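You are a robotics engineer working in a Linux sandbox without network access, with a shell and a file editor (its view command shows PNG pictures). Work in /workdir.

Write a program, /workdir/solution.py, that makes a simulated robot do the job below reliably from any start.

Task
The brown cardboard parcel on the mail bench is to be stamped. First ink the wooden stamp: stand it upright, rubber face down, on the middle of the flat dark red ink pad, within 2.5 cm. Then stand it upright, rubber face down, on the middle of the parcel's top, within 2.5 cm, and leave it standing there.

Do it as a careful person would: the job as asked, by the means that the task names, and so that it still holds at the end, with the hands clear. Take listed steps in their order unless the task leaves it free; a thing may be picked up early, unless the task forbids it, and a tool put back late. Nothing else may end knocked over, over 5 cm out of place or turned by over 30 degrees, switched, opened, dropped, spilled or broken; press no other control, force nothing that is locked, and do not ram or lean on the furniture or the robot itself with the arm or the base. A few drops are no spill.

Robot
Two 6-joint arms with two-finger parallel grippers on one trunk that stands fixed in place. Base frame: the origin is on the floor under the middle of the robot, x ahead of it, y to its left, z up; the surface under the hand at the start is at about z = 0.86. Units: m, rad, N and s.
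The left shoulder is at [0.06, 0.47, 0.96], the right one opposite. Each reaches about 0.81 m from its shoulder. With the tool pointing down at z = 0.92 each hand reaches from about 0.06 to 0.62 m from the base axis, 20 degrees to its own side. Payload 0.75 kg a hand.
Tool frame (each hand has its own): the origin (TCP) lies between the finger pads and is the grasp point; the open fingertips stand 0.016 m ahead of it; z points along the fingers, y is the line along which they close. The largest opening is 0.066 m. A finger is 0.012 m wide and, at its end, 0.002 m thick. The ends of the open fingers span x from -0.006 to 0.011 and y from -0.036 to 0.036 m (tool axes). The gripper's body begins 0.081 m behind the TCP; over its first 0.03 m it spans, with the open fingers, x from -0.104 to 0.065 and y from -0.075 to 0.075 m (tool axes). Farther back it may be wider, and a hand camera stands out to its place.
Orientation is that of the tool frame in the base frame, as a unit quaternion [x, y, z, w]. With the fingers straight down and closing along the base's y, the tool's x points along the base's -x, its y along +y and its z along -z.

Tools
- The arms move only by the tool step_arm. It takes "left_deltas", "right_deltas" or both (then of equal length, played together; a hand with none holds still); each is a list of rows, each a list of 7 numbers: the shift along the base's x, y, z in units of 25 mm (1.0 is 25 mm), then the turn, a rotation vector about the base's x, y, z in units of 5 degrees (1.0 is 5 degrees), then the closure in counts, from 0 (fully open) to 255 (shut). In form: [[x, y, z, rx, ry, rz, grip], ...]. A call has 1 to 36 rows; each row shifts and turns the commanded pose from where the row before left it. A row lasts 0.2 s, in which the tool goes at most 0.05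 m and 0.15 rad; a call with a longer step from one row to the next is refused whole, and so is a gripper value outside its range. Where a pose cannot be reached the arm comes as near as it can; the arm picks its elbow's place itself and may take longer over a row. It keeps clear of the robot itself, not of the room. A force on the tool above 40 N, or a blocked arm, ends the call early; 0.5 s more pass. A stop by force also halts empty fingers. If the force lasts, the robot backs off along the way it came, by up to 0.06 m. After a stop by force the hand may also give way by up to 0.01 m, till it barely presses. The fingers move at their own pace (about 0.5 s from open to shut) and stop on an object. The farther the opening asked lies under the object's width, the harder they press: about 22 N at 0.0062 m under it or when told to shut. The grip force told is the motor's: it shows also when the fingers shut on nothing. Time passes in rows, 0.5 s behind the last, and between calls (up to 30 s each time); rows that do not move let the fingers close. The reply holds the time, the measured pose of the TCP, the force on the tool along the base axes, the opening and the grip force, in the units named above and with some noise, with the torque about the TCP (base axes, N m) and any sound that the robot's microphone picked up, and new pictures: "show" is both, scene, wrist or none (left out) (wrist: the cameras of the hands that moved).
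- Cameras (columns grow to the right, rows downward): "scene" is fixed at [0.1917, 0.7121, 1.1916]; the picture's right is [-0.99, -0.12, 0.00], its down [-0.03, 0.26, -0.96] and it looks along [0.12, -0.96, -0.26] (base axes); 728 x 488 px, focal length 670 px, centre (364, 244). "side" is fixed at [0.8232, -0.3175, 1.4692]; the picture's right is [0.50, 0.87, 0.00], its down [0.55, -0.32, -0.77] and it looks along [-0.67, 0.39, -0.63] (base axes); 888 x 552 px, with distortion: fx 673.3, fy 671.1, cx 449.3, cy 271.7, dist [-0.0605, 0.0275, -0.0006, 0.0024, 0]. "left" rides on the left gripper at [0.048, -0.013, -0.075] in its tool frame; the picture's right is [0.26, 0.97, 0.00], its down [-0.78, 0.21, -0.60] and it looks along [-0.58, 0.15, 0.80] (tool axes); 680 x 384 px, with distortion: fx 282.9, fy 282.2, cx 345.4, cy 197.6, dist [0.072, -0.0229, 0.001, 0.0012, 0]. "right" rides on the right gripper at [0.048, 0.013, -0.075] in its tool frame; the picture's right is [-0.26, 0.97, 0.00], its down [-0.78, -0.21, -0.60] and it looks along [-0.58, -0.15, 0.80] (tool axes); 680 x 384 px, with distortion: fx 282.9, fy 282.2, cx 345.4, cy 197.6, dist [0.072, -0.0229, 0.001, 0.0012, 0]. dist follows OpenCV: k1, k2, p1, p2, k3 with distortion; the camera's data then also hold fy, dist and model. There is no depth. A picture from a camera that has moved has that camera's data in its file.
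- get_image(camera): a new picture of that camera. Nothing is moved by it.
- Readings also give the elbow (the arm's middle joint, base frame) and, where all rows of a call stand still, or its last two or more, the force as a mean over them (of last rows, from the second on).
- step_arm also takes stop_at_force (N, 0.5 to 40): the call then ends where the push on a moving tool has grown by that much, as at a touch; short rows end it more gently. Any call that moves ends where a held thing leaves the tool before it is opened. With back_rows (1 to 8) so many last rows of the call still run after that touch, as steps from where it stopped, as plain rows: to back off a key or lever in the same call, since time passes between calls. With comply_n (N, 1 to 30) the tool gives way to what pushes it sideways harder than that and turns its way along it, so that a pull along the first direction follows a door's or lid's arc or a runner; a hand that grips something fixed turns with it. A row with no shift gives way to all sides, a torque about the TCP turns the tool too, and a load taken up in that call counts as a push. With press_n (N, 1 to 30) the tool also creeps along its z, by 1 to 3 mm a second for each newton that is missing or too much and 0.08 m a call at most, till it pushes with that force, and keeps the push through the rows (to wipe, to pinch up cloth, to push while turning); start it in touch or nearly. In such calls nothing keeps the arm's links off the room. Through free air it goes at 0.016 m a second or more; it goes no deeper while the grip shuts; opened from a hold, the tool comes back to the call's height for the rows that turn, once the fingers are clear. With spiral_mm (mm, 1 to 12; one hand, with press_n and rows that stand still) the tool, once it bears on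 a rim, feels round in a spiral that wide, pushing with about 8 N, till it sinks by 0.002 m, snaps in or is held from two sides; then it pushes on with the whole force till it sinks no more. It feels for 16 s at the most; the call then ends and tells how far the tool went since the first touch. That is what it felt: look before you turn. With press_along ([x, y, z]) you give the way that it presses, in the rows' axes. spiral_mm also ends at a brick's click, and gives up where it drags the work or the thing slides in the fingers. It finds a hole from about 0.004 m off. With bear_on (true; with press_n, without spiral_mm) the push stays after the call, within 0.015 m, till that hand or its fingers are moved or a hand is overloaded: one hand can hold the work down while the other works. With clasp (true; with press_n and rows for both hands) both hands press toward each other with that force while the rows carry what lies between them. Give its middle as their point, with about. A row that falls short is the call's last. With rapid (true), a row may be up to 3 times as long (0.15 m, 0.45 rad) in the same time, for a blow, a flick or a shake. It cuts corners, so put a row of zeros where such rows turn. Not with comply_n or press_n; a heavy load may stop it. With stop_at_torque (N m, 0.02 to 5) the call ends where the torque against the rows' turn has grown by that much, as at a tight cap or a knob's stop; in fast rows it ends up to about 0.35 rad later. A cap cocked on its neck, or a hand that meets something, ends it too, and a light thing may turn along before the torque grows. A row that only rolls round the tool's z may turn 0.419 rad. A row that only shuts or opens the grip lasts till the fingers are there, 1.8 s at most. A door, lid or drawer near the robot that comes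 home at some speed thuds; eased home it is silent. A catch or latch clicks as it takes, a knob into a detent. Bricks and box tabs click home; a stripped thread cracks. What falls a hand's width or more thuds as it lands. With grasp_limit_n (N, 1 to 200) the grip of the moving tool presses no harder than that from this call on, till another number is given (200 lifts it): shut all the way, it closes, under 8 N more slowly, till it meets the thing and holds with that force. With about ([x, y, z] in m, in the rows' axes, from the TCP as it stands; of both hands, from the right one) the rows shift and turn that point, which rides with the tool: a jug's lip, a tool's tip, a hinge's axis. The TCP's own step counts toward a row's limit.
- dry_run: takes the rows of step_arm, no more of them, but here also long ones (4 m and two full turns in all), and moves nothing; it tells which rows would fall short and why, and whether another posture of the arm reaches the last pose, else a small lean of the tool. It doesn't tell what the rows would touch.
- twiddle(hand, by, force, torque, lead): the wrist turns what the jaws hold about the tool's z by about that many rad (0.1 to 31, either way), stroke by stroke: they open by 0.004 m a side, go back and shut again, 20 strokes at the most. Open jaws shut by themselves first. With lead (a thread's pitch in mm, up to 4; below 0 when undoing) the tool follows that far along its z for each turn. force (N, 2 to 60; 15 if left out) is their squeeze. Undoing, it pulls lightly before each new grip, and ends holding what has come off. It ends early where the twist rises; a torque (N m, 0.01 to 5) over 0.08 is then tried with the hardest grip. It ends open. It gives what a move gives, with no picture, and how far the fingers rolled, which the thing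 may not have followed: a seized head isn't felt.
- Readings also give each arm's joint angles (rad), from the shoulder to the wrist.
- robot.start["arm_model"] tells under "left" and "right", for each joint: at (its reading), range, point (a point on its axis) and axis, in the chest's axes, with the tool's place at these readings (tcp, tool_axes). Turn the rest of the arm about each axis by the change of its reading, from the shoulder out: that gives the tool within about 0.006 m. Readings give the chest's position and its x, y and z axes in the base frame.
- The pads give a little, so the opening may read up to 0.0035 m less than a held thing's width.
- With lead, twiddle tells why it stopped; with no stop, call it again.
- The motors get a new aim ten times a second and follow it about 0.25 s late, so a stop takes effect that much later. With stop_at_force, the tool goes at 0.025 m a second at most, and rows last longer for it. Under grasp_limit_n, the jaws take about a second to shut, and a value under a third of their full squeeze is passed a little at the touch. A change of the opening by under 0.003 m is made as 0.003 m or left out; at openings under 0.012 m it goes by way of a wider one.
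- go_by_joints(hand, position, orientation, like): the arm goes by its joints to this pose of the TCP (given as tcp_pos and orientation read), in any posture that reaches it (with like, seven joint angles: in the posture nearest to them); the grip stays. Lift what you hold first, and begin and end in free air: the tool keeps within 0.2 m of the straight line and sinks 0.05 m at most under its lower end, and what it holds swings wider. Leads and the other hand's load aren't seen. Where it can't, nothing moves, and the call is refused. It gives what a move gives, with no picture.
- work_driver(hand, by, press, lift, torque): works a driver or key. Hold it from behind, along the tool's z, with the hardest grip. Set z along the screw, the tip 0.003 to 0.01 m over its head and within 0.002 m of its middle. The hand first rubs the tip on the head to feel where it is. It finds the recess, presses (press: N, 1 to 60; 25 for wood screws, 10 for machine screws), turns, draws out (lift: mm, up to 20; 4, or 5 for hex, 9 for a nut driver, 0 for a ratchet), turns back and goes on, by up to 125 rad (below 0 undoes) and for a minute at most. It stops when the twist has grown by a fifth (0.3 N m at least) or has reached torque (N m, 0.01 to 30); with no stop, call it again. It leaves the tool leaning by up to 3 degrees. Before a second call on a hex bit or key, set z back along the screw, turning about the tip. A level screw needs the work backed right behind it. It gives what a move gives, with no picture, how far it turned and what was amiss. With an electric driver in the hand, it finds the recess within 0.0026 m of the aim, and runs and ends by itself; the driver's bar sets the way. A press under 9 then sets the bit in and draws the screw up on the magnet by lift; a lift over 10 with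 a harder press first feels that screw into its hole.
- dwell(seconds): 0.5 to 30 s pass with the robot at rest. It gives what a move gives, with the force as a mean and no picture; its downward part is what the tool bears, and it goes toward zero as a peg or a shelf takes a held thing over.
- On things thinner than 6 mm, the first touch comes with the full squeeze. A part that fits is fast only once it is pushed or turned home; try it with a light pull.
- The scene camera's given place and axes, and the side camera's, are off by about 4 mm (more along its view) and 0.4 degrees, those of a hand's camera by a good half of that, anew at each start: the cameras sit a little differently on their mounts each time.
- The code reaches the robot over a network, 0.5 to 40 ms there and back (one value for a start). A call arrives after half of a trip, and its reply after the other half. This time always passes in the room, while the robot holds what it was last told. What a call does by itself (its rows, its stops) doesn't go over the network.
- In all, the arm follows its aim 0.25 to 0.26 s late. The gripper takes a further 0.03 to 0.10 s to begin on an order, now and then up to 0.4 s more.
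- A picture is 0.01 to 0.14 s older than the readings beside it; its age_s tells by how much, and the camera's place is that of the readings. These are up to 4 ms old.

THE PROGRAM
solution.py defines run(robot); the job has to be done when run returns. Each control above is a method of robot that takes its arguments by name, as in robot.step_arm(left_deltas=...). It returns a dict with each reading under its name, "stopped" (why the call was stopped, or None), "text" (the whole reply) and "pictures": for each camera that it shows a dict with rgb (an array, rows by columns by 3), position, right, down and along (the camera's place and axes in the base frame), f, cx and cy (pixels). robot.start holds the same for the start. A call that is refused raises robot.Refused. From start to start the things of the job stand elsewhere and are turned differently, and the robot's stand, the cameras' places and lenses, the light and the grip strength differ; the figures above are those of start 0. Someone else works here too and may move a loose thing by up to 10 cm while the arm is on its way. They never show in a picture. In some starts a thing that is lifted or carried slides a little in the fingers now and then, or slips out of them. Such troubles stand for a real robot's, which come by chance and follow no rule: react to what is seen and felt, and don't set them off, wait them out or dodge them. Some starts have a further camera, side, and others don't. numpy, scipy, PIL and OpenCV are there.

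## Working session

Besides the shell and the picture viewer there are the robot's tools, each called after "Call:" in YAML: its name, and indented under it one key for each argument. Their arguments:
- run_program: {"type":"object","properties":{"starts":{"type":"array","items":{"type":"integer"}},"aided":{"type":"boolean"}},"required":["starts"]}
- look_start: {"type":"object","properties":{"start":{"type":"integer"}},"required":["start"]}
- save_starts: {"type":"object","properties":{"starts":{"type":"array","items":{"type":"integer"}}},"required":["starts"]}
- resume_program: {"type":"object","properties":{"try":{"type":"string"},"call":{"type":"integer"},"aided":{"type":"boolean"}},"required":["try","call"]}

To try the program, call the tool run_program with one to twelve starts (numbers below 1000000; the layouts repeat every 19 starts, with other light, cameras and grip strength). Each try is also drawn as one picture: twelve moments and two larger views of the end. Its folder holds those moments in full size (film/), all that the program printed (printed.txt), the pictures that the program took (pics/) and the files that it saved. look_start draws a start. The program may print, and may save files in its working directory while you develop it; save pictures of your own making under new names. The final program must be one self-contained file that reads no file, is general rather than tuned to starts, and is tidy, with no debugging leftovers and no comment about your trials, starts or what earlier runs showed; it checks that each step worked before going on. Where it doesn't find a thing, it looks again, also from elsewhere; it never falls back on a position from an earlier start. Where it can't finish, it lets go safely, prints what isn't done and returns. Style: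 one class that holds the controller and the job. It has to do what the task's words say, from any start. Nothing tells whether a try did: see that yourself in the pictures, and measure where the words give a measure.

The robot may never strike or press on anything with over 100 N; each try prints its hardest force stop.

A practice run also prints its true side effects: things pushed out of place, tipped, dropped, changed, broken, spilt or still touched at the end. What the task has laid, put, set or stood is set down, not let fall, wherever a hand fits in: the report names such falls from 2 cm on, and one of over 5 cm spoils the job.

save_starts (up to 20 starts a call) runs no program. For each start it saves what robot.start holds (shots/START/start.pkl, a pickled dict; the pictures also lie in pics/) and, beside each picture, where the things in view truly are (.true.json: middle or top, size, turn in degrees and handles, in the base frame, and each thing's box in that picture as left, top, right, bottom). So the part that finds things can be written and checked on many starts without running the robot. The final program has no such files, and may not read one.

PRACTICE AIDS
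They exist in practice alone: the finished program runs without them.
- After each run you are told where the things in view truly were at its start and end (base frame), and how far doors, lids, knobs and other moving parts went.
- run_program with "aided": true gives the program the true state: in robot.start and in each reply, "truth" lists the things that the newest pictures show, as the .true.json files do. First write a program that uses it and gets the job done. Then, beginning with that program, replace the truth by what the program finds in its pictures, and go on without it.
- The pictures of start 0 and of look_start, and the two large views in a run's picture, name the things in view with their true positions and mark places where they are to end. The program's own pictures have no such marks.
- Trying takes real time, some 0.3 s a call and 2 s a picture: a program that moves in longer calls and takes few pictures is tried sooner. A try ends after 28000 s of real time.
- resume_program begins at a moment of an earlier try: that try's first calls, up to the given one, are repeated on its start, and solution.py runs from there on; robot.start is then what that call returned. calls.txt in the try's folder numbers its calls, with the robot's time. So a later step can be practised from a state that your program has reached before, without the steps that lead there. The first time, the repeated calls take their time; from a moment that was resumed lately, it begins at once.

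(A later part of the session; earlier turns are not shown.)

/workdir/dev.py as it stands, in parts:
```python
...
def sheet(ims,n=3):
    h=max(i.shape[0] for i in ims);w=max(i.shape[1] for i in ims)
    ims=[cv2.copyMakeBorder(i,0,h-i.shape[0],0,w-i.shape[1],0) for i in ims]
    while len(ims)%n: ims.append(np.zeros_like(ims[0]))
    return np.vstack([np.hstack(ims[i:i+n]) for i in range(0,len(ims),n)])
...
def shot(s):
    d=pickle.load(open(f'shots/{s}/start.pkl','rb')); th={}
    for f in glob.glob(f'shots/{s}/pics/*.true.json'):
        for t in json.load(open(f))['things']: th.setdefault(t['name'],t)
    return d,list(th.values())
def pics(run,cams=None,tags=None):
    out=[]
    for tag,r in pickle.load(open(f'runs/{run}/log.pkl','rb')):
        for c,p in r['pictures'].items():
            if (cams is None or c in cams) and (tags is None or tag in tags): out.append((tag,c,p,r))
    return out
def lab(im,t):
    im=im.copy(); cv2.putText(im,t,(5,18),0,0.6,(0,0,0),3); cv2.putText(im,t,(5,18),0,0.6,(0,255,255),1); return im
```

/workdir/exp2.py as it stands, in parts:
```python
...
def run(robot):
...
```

View /workdir/tmp/o.png

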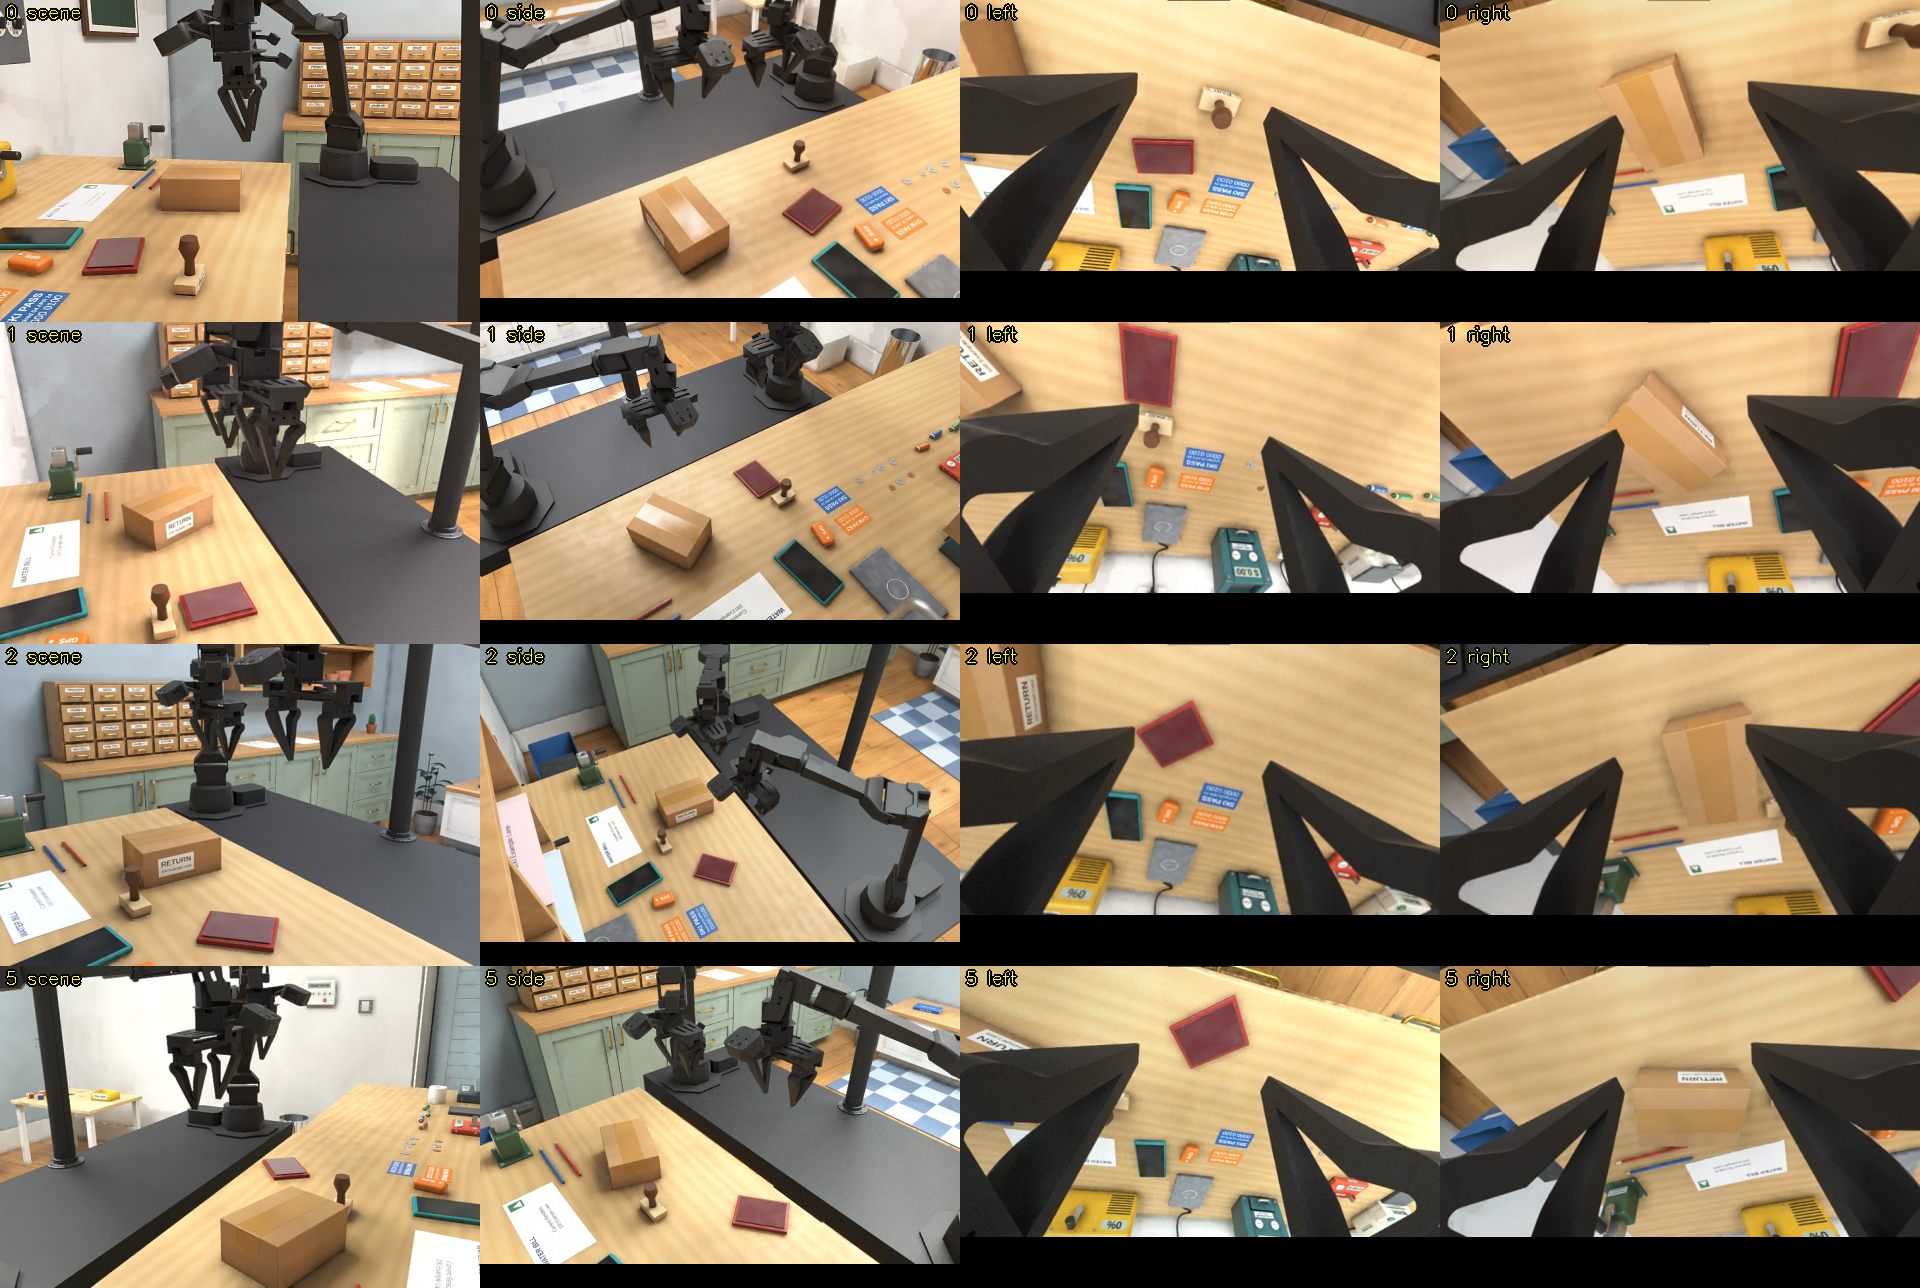

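```bash
cd /workdir && cat > v2.py <<'E'
from dev import *
ims=[]
for run in('008_start0','008_start3','008_start18','008_start12'):
    for tag,c,p,r in pics(run,['left','right'],['pre','near','at'])[:6]:
        im=p['rgb'][...,::-1][40:340,180:500]
        ims.append(lab(im,f'{run[4:]} {tag} {c}'))
    while len(ims)%6: ims.append(np.zeros_like(ims[0]))
cv2.imwrite('tmp/o.png',sheet(ims,6))
E
python v2.py
```

```text
(no output)
```

View /workdir/tmp/o.png

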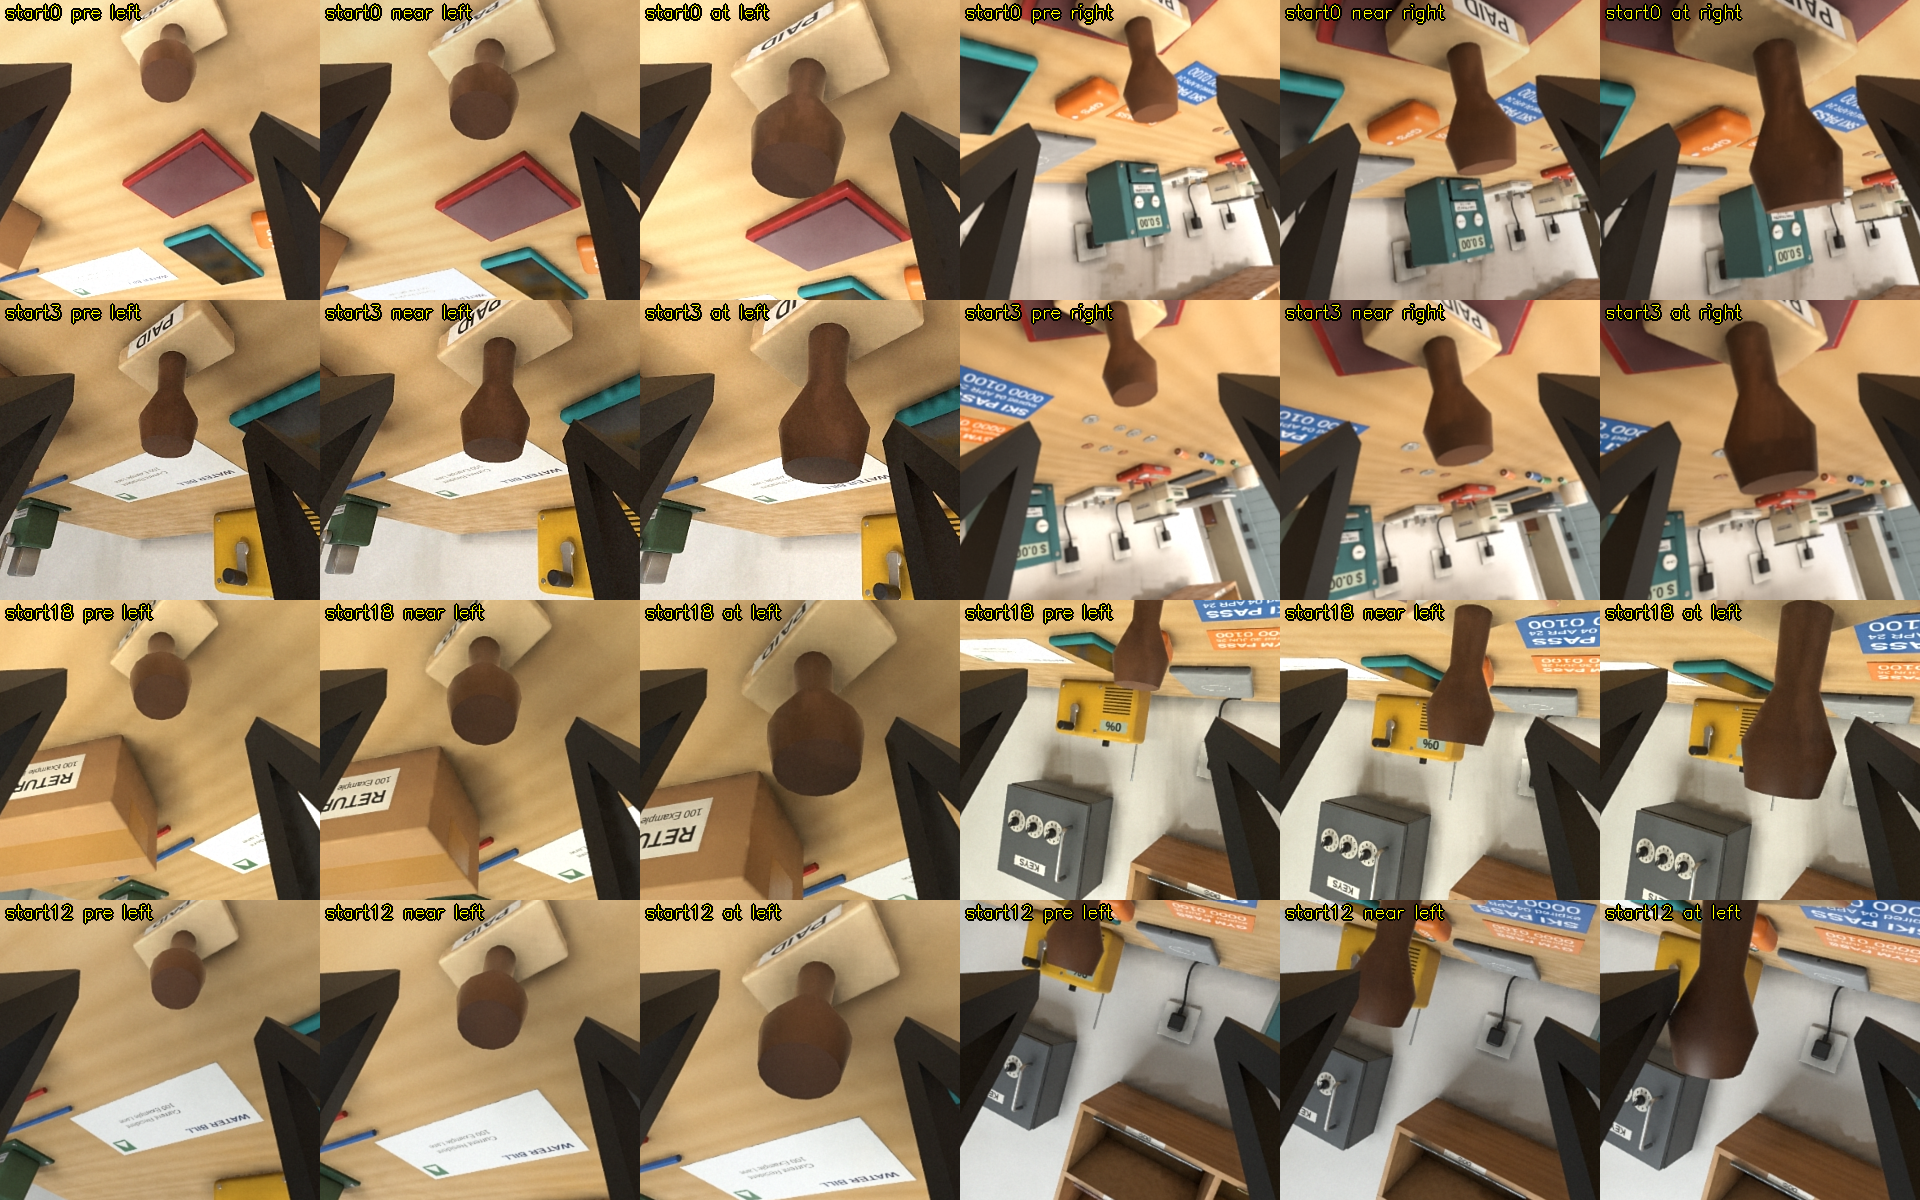

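```bash
cd /workdir && cat > eyes.py <<'E'
import numpy as np, cv2
from types import SimpleNamespace
BENCH=0.86
def ramp(x,lo,hi): return np.clip((x-lo)/(hi-lo),0,1)
class Eyes:
    def __init__(self): self.wood={}
    def view(self,name,picture):
        lens=np.array([[picture['f'],0,picture['cx']],[0,picture.get('fy',picture['f']),picture['cy']],[0,0,1]])
        rgb=cv2.undistort(picture['rgb'],lens,np.array(picture.get('dist',np.zeros(5)),float))
        rgb=cv2.GaussianBlur(rgb.astype(np.float32),(0,0),0.9)
        u,_,vt=np.linalg.svd([picture['right'],picture['down'],picture['along']])
        v=SimpleNamespace(name=name,eye=np.array(picture['position']),matrix=lens@u@vt,f=picture['f'],rgb=rgb)
        if name not in self.wood:
            g=np.mgrid[0.23:0.5:0.01,-0.35:0.4:0.01,BENCH:BENCH+0.5].reshape(3,-1).T
            c=self.sample(rgb,self.project(v,g)[None])[0]
            self.wood[name]=np.median(c[(c[:,0]>110)&(c[:,0]>1.1*c[:,2])],0)
        r,g,b=cv2.split(np.log((rgb+4)/(self.wood[name]+4)))
        light,red,yellow=(r+g+b)/3,r-g,g-b
        robot=(light<-0.8)&(red<-0.03)&(yellow<-0.05)|(rgb.max(2)<22)
        v.F=np.dstack([light,red,yellow])
        v.robot=robot
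        v.pad=ramp(-yellow,0.12,0.22)*ramp(red+0.3*light,-0.16,-0.08)*ramp(-light,0.0,0.15)
        v.stamp=ramp(-light-2.0*np.maximum(yellow,0),0.35,0.6)*ramp(red,0.0,0.08)*ramp(-red,-0.5,-0.38)*ramp(yellow,-0.26,-0.16)
        v.parcel=ramp(red-0.25*light,0.02,0.1)*ramp(-red,-0.38,-0.28)*ramp(yellow,-0.15,-0.08)*ramp(light,-1.4,-1.1)
        scaled=rgb/self.wood[name]
        chans=np.dstack([scaled.mean(2),1.5*(scaled[...,0]-scaled[...,1]),1.5*(scaled[...,1]-scaled[...,2])])
        gx,gy=(cv2.Sobel(chans,-1,i,1-i,scale=1/8) for i in(1,0))
        xx,yy,xy=(gx*gx).sum(2),(gy*gy).sum(2),(gx*gy).sum(2)
        norm=cv2.dilate(xx+yy,np.ones((5,5)))+0.015**2
        v.edge=np.dstack([(xx-yy)/norm,2*xy/norm])
        return v
    @staticmethod
    def project(v,p):
        q=(p-v.eye)@v.matrix.T
        return (q[...,:2]/np.maximum(q[...,2:],1e-3)).astype(np.float32)
    @staticmethod
    def sample(image,px):
        return cv2.remap(image,px,None,cv2.INTER_LINEAR)
E
cat > v3.py <<'E'
from dev import *
from eyes import *
import sys
ims=[]
for a in sys.argv[1:]:
    s,c=a.split(':'); d,T=shot(int(s)); e=Eyes(); v=e.view(c,d['pictures'][c])
    m=np.dstack([v.parcel*0.8,v.stamp,v.pad])*255; m[v.robot]=60
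    ed=np.dstack([np.linalg.norm(v.edge,axis=2)*255]*3)
    for im in(v.rgb[...,::-1],m,ed):
        k=640/im.shape[1]; ims.append(lab(cv2.resize(np.uint8(np.clip(im,0,255)),None,fx=k,fy=k,interpolation=cv2.INTER_AREA),a))
cv2.imwrite('tmp/o.png',sheet(ims,3))
E
python v3.py 1:scene 2:side 5:right 1:right
```

```text
(no output)
```

View /workdir/tmp/o.png

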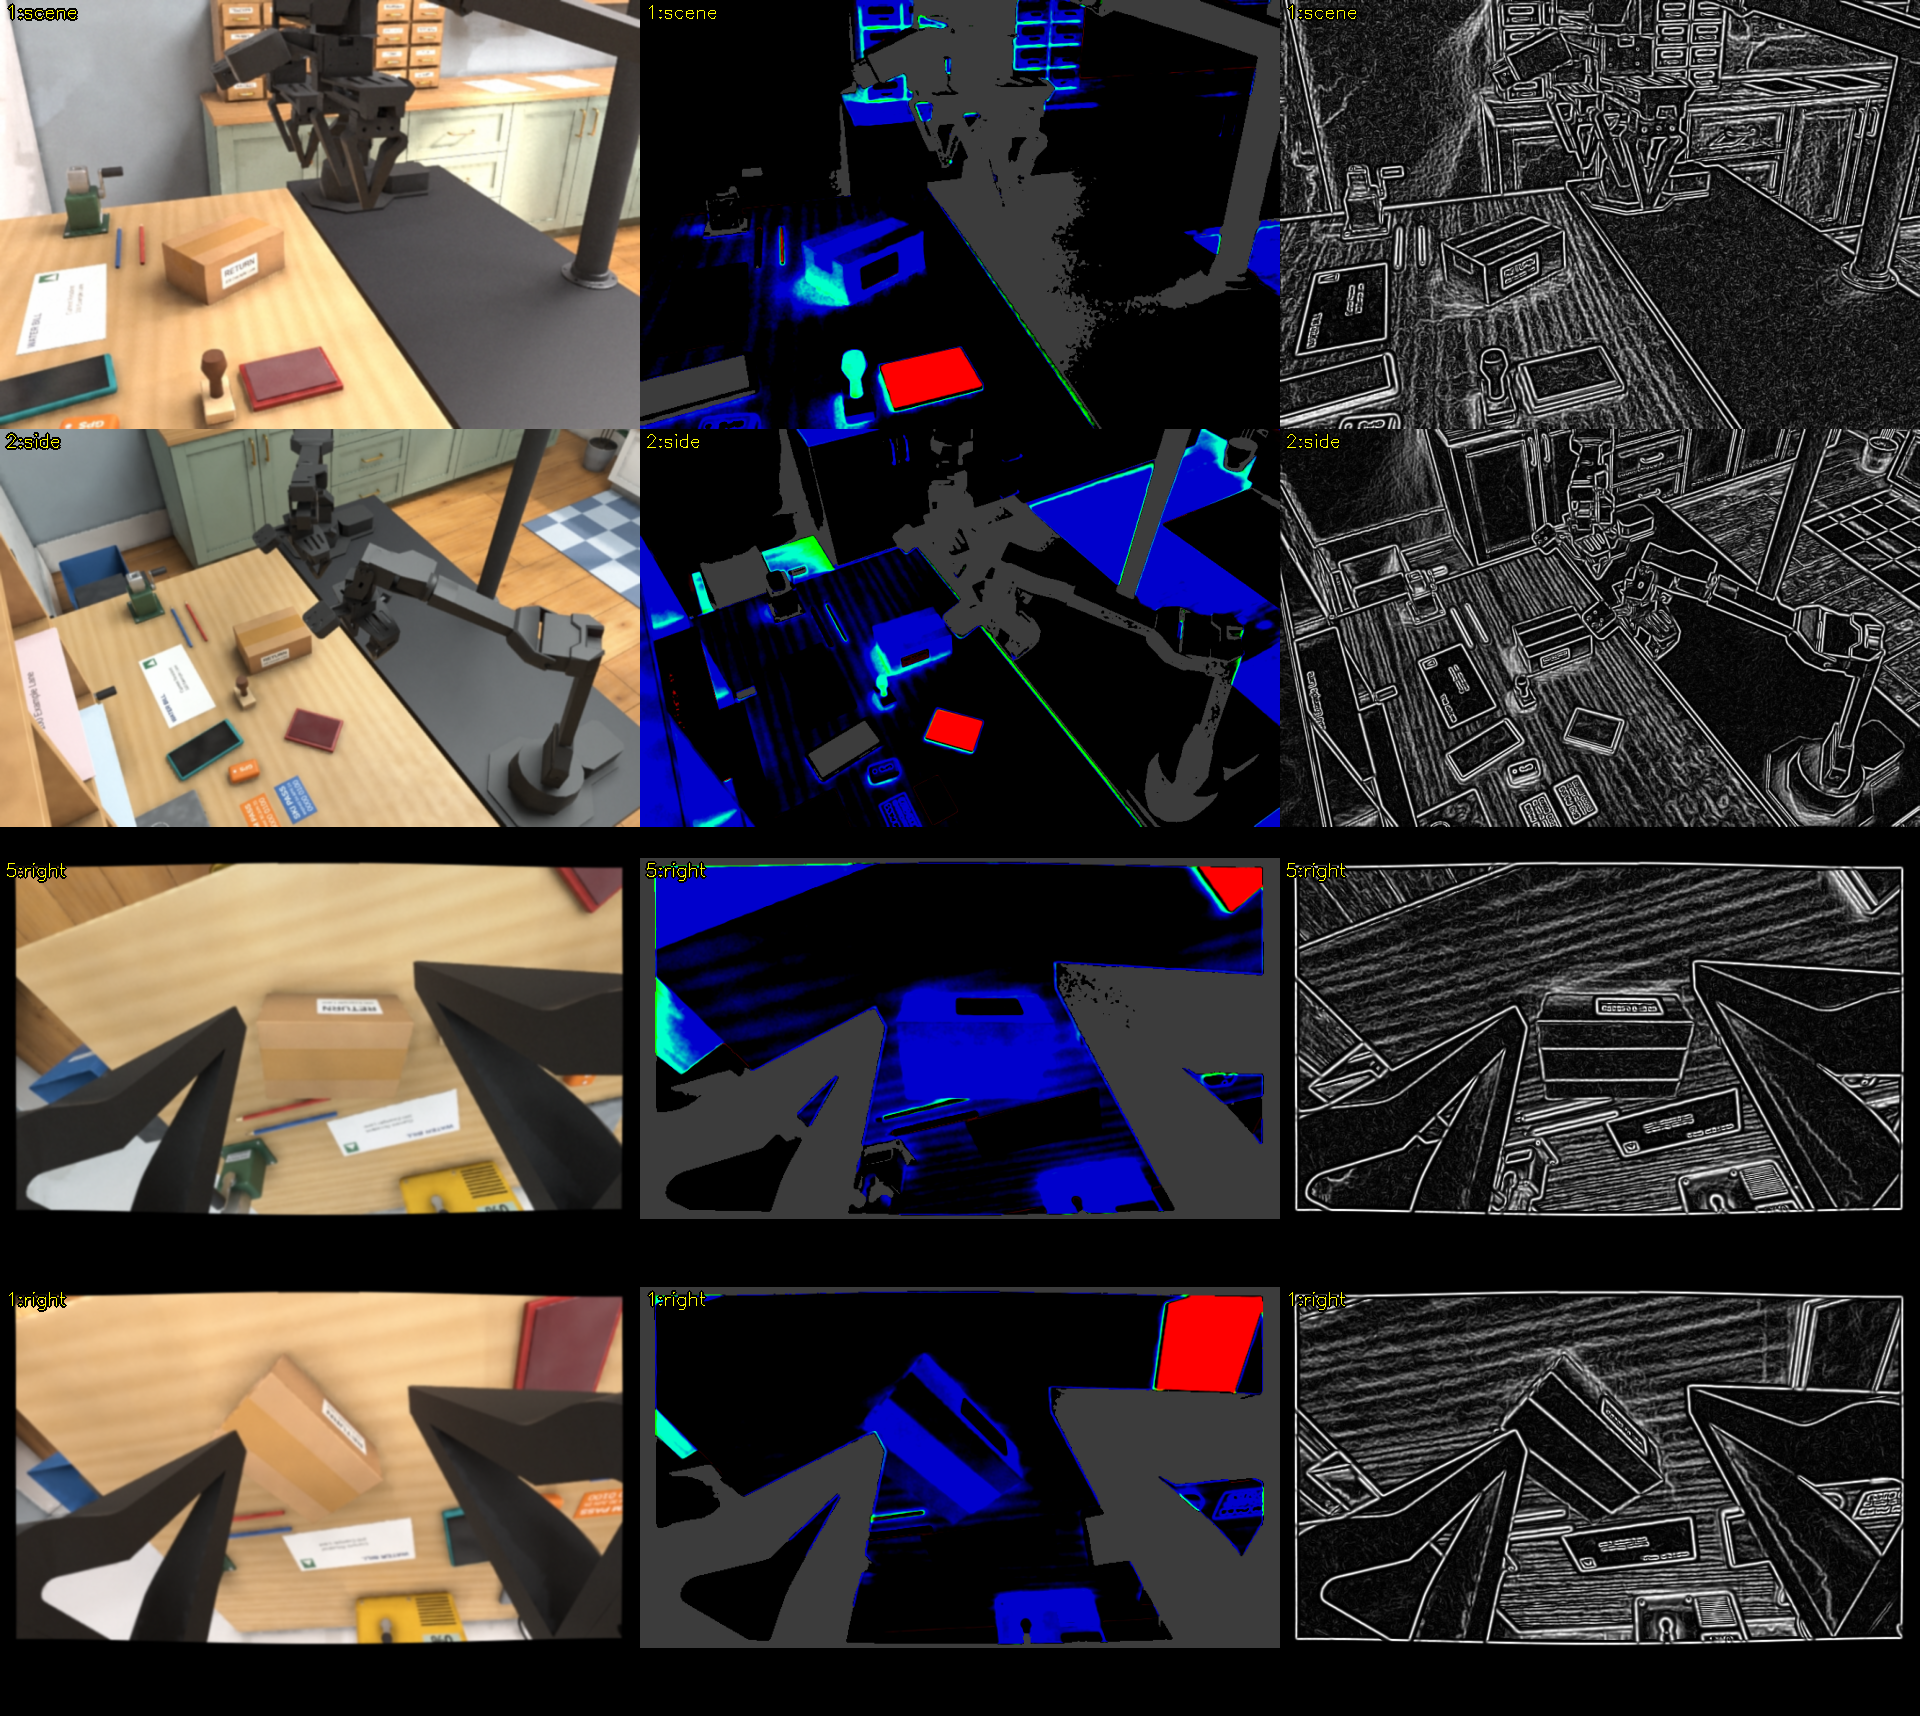

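```bash
cd /workdir && cat > eyes.py <<'E'
import numpy as np, cv2
from types import SimpleNamespace
from scipy.spatial.transform import Rotation
BENCH=0.86
UP=np.array([0,0,1.])
SIZE={'pad':(0.11,0.08,0.012),'parcel':(0.16,0.11,0.07)}
KNOB=0.06
PROFILE=[(0.017,0.008),(0.040,0.008),(0.060,0.015),(0.072,0.0125)]
TAPE=0.045
def ramp(x,lo,hi): return np.clip((x-lo)/(hi-lo),0,1)
def unit(v): return v/np.linalg.norm(v,axis=-1,keepdims=True)
class Eyes:
    def __init__(self):
        self.wood={}; self.rng=np.random.default_rng(0)
        self.models={k:self.box_model(k) for k in SIZE}
    def view(self,name,picture):
        lens=np.array([[picture['f'],0,picture['cx']],[0,picture.get('fy',picture['f']),picture['cy']],[0,0,1]])
        rgb=cv2.undistort(picture['rgb'],lens,np.array(picture.get('dist',np.zeros(5)),float))
        rgb=cv2.GaussianBlur(rgb.astype(np.float32),(0,0),0.9)
        u,_,vt=np.linalg.svd([picture['right'],picture['down'],picture['along']])
        v=SimpleNamespace(name=name,eye=np.array(picture['position']),matrix=lens@u@vt,f=picture['f'],rgb=rgb,wrist=name in('left','right'))
        if name not in self.wood:
            g=np.mgrid[0.23:0.5:0.01,-0.35:0.4:0.01,BENCH:BENCH+0.5].reshape(3,-1).T
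            c=self.sample(rgb,self.project(v,g)[None])[0]
            self.wood[name]=np.median(c[(c[:,0]>110)&(c[:,0]>1.1*c[:,2])],0)
        r,g,b=cv2.split(np.log((rgb+4)/(self.wood[name]+4)))
        light,red,yellow=(r+g+b)/3,r-g,g-b
        robot=(light<-0.7)&(red<-0.03)&(yellow<-0.05)|(rgb.max(2)<22)
        robot=cv2.morphologyEx(robot.astype(np.float32),cv2.MORPH_OPEN,np.ones((3,3)))
        v.known=1-cv2.dilate(robot,np.ones((7,7)))
        v.colour=dict(
          pad=ramp(-yellow,0.12,0.22)*ramp(red+0.3*light,-0.16,-0.08)*ramp(-light,0.0,0.15),
          stamp=ramp(-light-2.0*np.maximum(yellow,0),0.35,0.6)*ramp(red,0.0,0.08)*ramp(-red,-0.5,-0.38)*ramp(yellow,-0.26,-0.16),
          parcel=ramp(red-0.25*light,0.02,0.1)*ramp(-red,-0.38,-0.28)*ramp(yellow,-0.15,-0.08)*ramp(light,-1.4,-1.1))
        r,g,b=cv2.split(rgb/self.wood[name])
        chans=np.dstack([(r+g+b)/3,1.5*(r-g),1.5*(g-b)])
        gx,gy=(cv2.Sobel(chans,-1,i,1-i,scale=1/8) for i in(1,0))
        xx,yy,xy=(gx*gx).sum(2),(gy*gy).sum(2),(gx*gy).sum(2)
        norm=cv2.dilate(xx+yy,np.ones((5,5)))+0.015**2
        v.sharp=np.dstack([(xx-yy)/norm,2*xy/norm,np.ones_like(xx)])*v.known[...,None]
        v.soft=cv2.GaussianBlur(v.sharp,(0,0),2.5)*np.float32([2,2,1])
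        return v
    @staticmethod
    def project(v,p):
        q=(p-v.eye).astype(np.float32)@v.matrix.T.astype(np.float32)
        return q[...,:2]/np.maximum(q[...,2:],1e-3)
    @staticmethod
    def sample(image,px):
        return cv2.remap(image,px,None,cv2.INTER_LINEAR)
    @staticmethod
    def box_model(kind):
        size=np.array(SIZE[kind]); x,y,z=np.eye(3); rows=[]
        faces=[(n*size/2-z*size[2]/2,a*size/2,np.cross(n,a)*size/2,n) for n,a in((z,x),(x,y),(-x,y),(y,x),(-y,x))]
        inlay=(size[0]/2,TAPE/2) if kind=='parcel' else (0.049,0.034)
        faces.append((0*z,x*inlay[0],y*inlay[1],z))
        for i,(centre,a,b,normal) in enumerate(faces):
            for out,along in((a,b),(b,-a),(-a,-b),(-b,a)):
                n=max(1,int(np.linalg.norm(along)/0.01))
                rows+=[(centre+out+along*s,unit(along),normal,np.full(3,i<5)) for s in(np.arange(n)+0.5)/n*2-1]
        p,t,n,w=np.array(rows).transpose(1,0,2)
        return p,t,n,w[:,0]
    def handle_model(self,v,knob,axis):
        depth=np.linalg.norm(knob-v.eye); ahead=(knob-v.eye)/depth
        plane=np.linalg.svd(ahead[None])[2][1:]; plane[1]=np.cross(ahead,plane[0])
        angles=np.linspace(0,2*np.pi,24,endpoint=False)
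        circle=np.c_[np.cos(angles),np.sin(angles)]@np.linalg.svd(axis[None])[2][1:]
        rings=np.array([(h-KNOB)*axis+r*circle for h,r in PROFILE])
        flat=np.round(rings@plane.T*(depth/(depth+rings@ahead))[...,None]*4000+250).astype(np.int32)
        mask=np.zeros((500,500),np.uint8)
        for pair in zip(flat,flat[1:]): cv2.fillConvexPoly(mask,cv2.convexHull(np.vstack(pair)),1)
        line=(cv2.findContours(mask,cv2.RETR_EXTERNAL,cv2.CHAIN_APPROX_NONE)[0][0][:,0]-250)/4000@plane
        t=unit(np.roll(line,-5,0)-np.roll(line,5,0)); k=np.linspace(0,len(line),60,endpoint=False).astype(int)
        return line[k],t[k],np.tile(-ahead,(60,1)),np.ones(60)
    def score(self,v,kind,model,poses,edges,full=False):
        p,t,n,w=model
        turn=Rotation.from_rotvec(poses[:,3:]).as_matrix().transpose(0,2,1)
        world=p@turn+poses[:,None,:3]
        facing=ramp(-(unit(world-v.eye)*(n@turn)).sum(2),0.02,0.12)
        px=self.project(v,world); d=self.project(v,world+0.002*t@turn)-px
        d/=np.linalg.norm(d,axis=2,keepdims=True)+1e-6
        dx,dy=d[...,0],d[...,1]; inward=2.5*np.dstack([dy,-dx])
        c,s,known=cv2.split(self.sample(edges,px))
        edge=-c*(dx*dx-dy*dy)-s*2*dx*dy
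        inside,outside=(self.sample(v.colour[kind],px+k*inward) for k in(1,-1))
        count=(facing*(0.35+0.65*known)).sum(1)+1e-6
        e=(facing*edge).sum(1)/count; col=(facing*known*w*(inside-outside)).sum(1)/count; ins=(facing*known*inside).sum(1)/count
        if full: return e,col,ins,(facing*known).sum(1)/facing.sum(1)
        return 0.6*e+0.4*col if kind=='stamp' else 0.7*e+0.3*col+0.15*(ins-1)
    def polish(self,v,kind,model,pose,spread):
        """spread: rows are the directions in which the pose may change"""
        u=np.zeros(len(spread)); cov=np.eye(len(spread))*0.5
        for i in range(14):
            trials=self.rng.multivariate_normal(u,cov,150)
            s=self.score(v,kind,model,pose+trials@spread,v.soft if i<3 else v.sharp)-0.005*(trials**2).sum(1)
            best=trials[np.argsort(-s)[:20]]
            cov=0.3*cov+0.7*(best-u).T@(best-u)/20; u=best.mean(0)
        pose=pose+u@spread
        return pose,self.score(v,kind,model,pose[None],v.sharp)[0]
    def candidates(self,v,kind,height,radius,step,low,high):
        grid=np.mgrid[low[0]:high[0]:step,low[1]:high[1]:step,height:height+0.5][...,0].transpose(1,2,0)
        px=self.project(v,grid); k=(int(2*radius/step)|1,)*2
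        known=cv2.blur(self.sample(v.known,px),k); tint=cv2.blur(self.sample(v.colour[kind]*v.known,px),k)
        return grid,tint/(0.8*known+0.2)
    def find_box(self,v,kind,low=(0.22,-0.42),high=(0.62,0.44)):
        model=self.models[kind]
        grid,tint=self.candidates(v,kind,BENCH+SIZE[kind][2],SIZE[kind][1]*0.45,0.008,low,high)
        order=np.argsort(-tint.ravel())[:400]; places=grid.reshape(-1,3)[order[tint.ravel()[order]>0.3]]
        if not len(places): return None
        poses=np.array([[*p,0,0,a] for p in places for a in np.radians(np.arange(-90,90,9))])
        s=self.score(v,kind,model,poses,v.soft); found=[]
        for _ in range(4):
            pose=poses[s.argmax()]
            s[(np.linalg.norm(poses[:,:3]-pose[:3],axis=1)<0.02)&(np.abs(np.sin(poses[:,5]-pose[5]))<0.3)]=-9
            found.append(self.fit_box(v,kind,pose))
        return max(found,key=lambda f:f[1])
    def fit_box(self,v,kind,pose):
        ray=pose[:3]-v.eye; wobble=0.04 if v.wrist else 0.006
        spread=np.zeros((6,6)); spread[:2,:3]=np.linalg.svd(ray[None])[2][1:]*0.007; spread[2,:3]=ray*0.035; spread[3:,3:]=np.diag([wobble,wobble,0.1])
        return self.polish(v,kind,self.models[kind],pose,spread)
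    def fit_handle(self,v,knob,axis,reach=0.004,rounds=2):
        for _ in range(rounds):
            ray=knob-v.eye
            spread=np.zeros((4,6)); spread[:2,:3]=np.linalg.svd(ray[None])[2][1:]*reach; spread[2,:3]=ray*0.08; spread[3,3:]=unit(ray)*0.08
            model=self.handle_model(v,knob,axis)
            pose,s=self.polish(v,'stamp',model,np.r_[knob,0,0,0],spread)
            knob,axis=pose[:3],Rotation.from_rotvec(pose[3:]).apply(axis); reach=0.002
        return knob,axis,s,self.score(v,'stamp',model,pose[None],v.sharp,True)
    def find_handle(self,v,height,axes,low=(0.18,-0.42),high=(0.62,0.44)):
        grid,tint=self.candidates(v,'stamp',height,0.008,0.003,low,high)
        count,labels=cv2.connectedComponents(np.uint8(tint>0.45)); found=[]
        for label in np.argsort(-np.bincount(labels.ravel())[1:])[:12]+1:
            places=grid[labels==label]; places=places[::len(places)//1500+1]
            for axis in axes:
                s=self.score(v,'stamp',self.handle_model(v,places.mean(0),axis),np.c_[places,0*places],v.soft)
                found.append((s.max(),places[s.argmax()],axis))
        found.sort(key=lambda f:-f[0])
        return max((self.fit_handle(v,p,a) for _,p,a in found[:3]),key=lambda f:f[2],default=None)
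E
cat > ev1.py <<'E'
from dev import *
from eyes import *
import sys,time
from multiprocessing import Pool
cv2.setNumThreads(1)
NM={'pad':'ink pad','parcel':'parcel','stamp':'paid stamp'}
def one(s):
    d,T=shot(s); T={t['name']:t for t in T}; e=Eyes(); out=[]
    for c,p in d['pictures'].items():
        v=e.view(c,p)
        for k in NM:
            t=T[NM[k]]; t0=time.time()
            X=np.r_[t['centre'][:2],t['foot_top_z'][1] if k!='stamp' else 0.92]
            if k=='stamp':
                f=e.find_handle(v,0.92,[UP]); r=None if f is None else (f[0],f[2],np.ravel(f[3]),f[1])
            else:
                f=e.find_box(v,k); r=None if f is None else (f[0][:3],f[1],np.ravel(e.score(v,k,e.models[k],f[0][None],v.sharp,True)),f[0][3:])
            out.append((s,c,k,X,v.eye,r,time.time()-t0,t['yaw']))
    return out
if __name__=='__main__':
    with Pool(2) as P: R=sum(P.map(one,range(int(sys.argv[1]))),[])
    pickle.dump(R,open('tmp/ev1.pkl','wb'))
E
cat > rep1.py <<'E'
import pickle,numpy as np
R=pickle.load(open('tmp/ev1.pkl','rb'))
for k in('pad','parcel','stamp'):
  for c in('scene','side','left','right'):
    rs=[r for r in R if r[1]==c and r[2]==k]; good=[];bad=[];E=[];Z=[]
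    for s,_,_,X,eye,r,t,yaw in rs:
        if r is None: continue
        a=(r[0]-eye); b=X-eye; ang=np.degrees(np.arccos(a@b/np.linalg.norm(a)/np.linalg.norm(b)))
        if ang<(1.6 if c[0]=='s' else 7.5):
            good.append((round(float(r[1]),2),s)); E.append(np.linalg.norm((r[0]-X)[:2])); Z.append(np.linalg.norm((eye+a*b[2]/a[2]-X)[:2]))
        else: bad.append((round(float(r[1]),2),s))
    good.sort(); bad.sort(reverse=True)
    print(k,c,'good',len(good),'bad',len(bad),'t %.2f'%np.mean([r[6] for r in rs]),'med',good[len(good)//2][0] if good else None,'low',good[:5],'| bad',bad[:4],'| err size',np.round(np.percentile(E or [0],[50,90,100])*1000),'plane',np.round(np.percentile(Z or [0],[50,90,100])*1000))
E
export OMP_NUM_THREADS=1; time python ev1.py 38 && python rep1.py
```

```text
pad scene good 38 bad 0 t 0.15 med 0.41 low [(0.26, 4), (0.26, 36), (0.27, 6), (0.32, 21), (0.33, 32)] | bad [] | err size [ 46. 112. 129.] plane [11. 24. 29.]
pad side good 38 bad 0 t 0.15 med 0.45 low [(0.34, 32), (0.36, 16), (0.36, 36), (0.37, 1), (0.37, 34)] | bad [] | err size [ 14.  72. 103.] plane [ 5. 10. 12.]
pad left good 38 bad 0 t 0.14 med 0.55 low [(0.35, 31), (0.39, 12), (0.39, 16), (0.39, 35), (0.4, 23)] | bad [] | err size [14. 23. 43.] plane [15. 26. 38.]
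pad right good 23 bad 0 t 0.08 med 0.29 low [(0.14, 27), (0.18, 5), (0.19, 32), (0.2, 14), (0.24, 2)] | bad [] | err size [23. 55. 77.] plane [22. 40. 62.]
parcel scene good 36 bad 2 t 0.34 med 0.48 low [(0.32, 16), (0.32, 30), (0.36, 35), (0.41, 21), (0.42, 4)] | bad [(0.19, 27), (0.19, 8)] | err size [ 9. 14. 16.] plane [13. 27. 37.]
parcel side good 37 bad 1 t 0.33 med 0.52 low [(0.4, 34), (0.45, 16), (0.47, 14), (0.47, 25), (0.49, 11)] | bad [(0.27, 20)] | err size [ 6. 10. 12.] plane [ 4.  8. 11.]
parcel left good 9 bad 29 t 0.31 med 0.25 low [(0.07, 6), (0.19, 14), (0.24, 2), (0.24, 33), (0.25, 4)] | bad [(0.29, 16), (0.22, 15), (0.17, 13), (0.16, 1)] | err size [18. 23. 34.] plane [20. 29. 34.]
parcel right good 38 bad 0 t 0.33 med 0.45 low [(0.31, 30), (0.34, 11), (0.37, 3), (0.38, 21), (0.38, 22)] | bad [] | err size [10. 18. 26.] plane [12. 19. 27.]
stamp scene good 38 bad 0 t 0.13 med 0.78 low [(0.45, 4), (0.47, 34), (0.5, 6), (0.59, 15), (0.6, 2)] | bad [] | err size [ 35.  67. 144.] plane [13. 25. 35.]
stamp side good 38 bad 0 t 0.13 med 0.79 low [(0.59, 27), (0.63, 20), (0.66, 30), (0.67, 32), (0.68, 5)] | bad [] | err size [23. 41. 53.] plane [ 4.  8. 10.]
stamp left good 21 bad 9 t 0.07 med 0.69 low [(0.37, 35), (0.39, 5), (0.47, 10), (0.6, 21), (0.65, 4)] | bad [(0.38, 16), (0.29, 15), (0.26, 3), (0.23, 23)] | err size [18. 30. 50.] plane [13. 20. 26.]
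stamp right good 22 bad 14 t 0.07 med 0.67 low [(0.24, 32), (0.37, 2), (0.38, 31), (0.39, 30), (0.42, 21)] | bad [(0.34, 11), (0.3, 34), (0.29, 37), (0.28, 15)] | err size [14. 38. 64.] plane [12. 26. 41.]
real	0m49.203s
user	1m27.272s
sys	0m2.474s
```

```bash
cd /workdir && cat > v4.py <<'E'
from dev import *
from eyes import *
import sys
def overlay(e,v,model,pose,k=3,half=(105,75),txt=''):
    R=Rotation.from_rotvec(pose[3:]).as_matrix(); P=model[0]@R.T+pose[:3]; vis=((P-v.eye)*(model[2]@R.T)).sum(1)<0
    px=e.project(v,P[vis]); c=e.project(v,pose[None,:3])[0]
    M=np.array([[k,0,-k*c[0]+half[0]*3],[0,k,-k*c[1]+half[1]*3]],float)
    im=np.uint8(np.clip(cv2.warpAffine(v.rgb[...,::-1].copy(),M,(half[0]*6,half[1]*6),flags=cv2.INTER_CUBIC),0,255))
    for q in px@M[:,:2].T+M[:,2]: cv2.circle(im,tuple(np.int32(q*8)),10,(0,255,0),-1,cv2.LINE_AA,3)
    return lab(im,txt)
if __name__=='__main__':
  ims=[]
  for a in sys.argv[1:]:
    s,c,kind=a.split(':'); d,T=shot(int(s)); e=Eyes(); v=e.view(c,d['pictures'][c])
    if kind=='stamp':
        f=e.find_handle(v,0.92,[UP]); ims.append(overlay(e,v,e.handle_model(v,f[0],f[1]),np.r_[f[0],0,0,0],5,txt=a+' %.2f'%f[2]))
    else:
        pose,sc=e.find_box(v,kind); ims.append(overlay(e,v,e.models[kind],pose,2.5 if kind=='parcel' else 3.5,txt=a+' %.2f'%sc))
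  cv2.imwrite('tmp/o.png',sheet(ims,3))
E
python v4.py 4:scene:pad 1:left:pad 0:scene:pad 27:scene:parcel 8:scene:parcel 20:side:parcel 0:side:parcel 5:right:parcel 16:left:parcel 4:scene:stamp 16:left:stamp 0:scene:stamp
```

```text
(no output)
```

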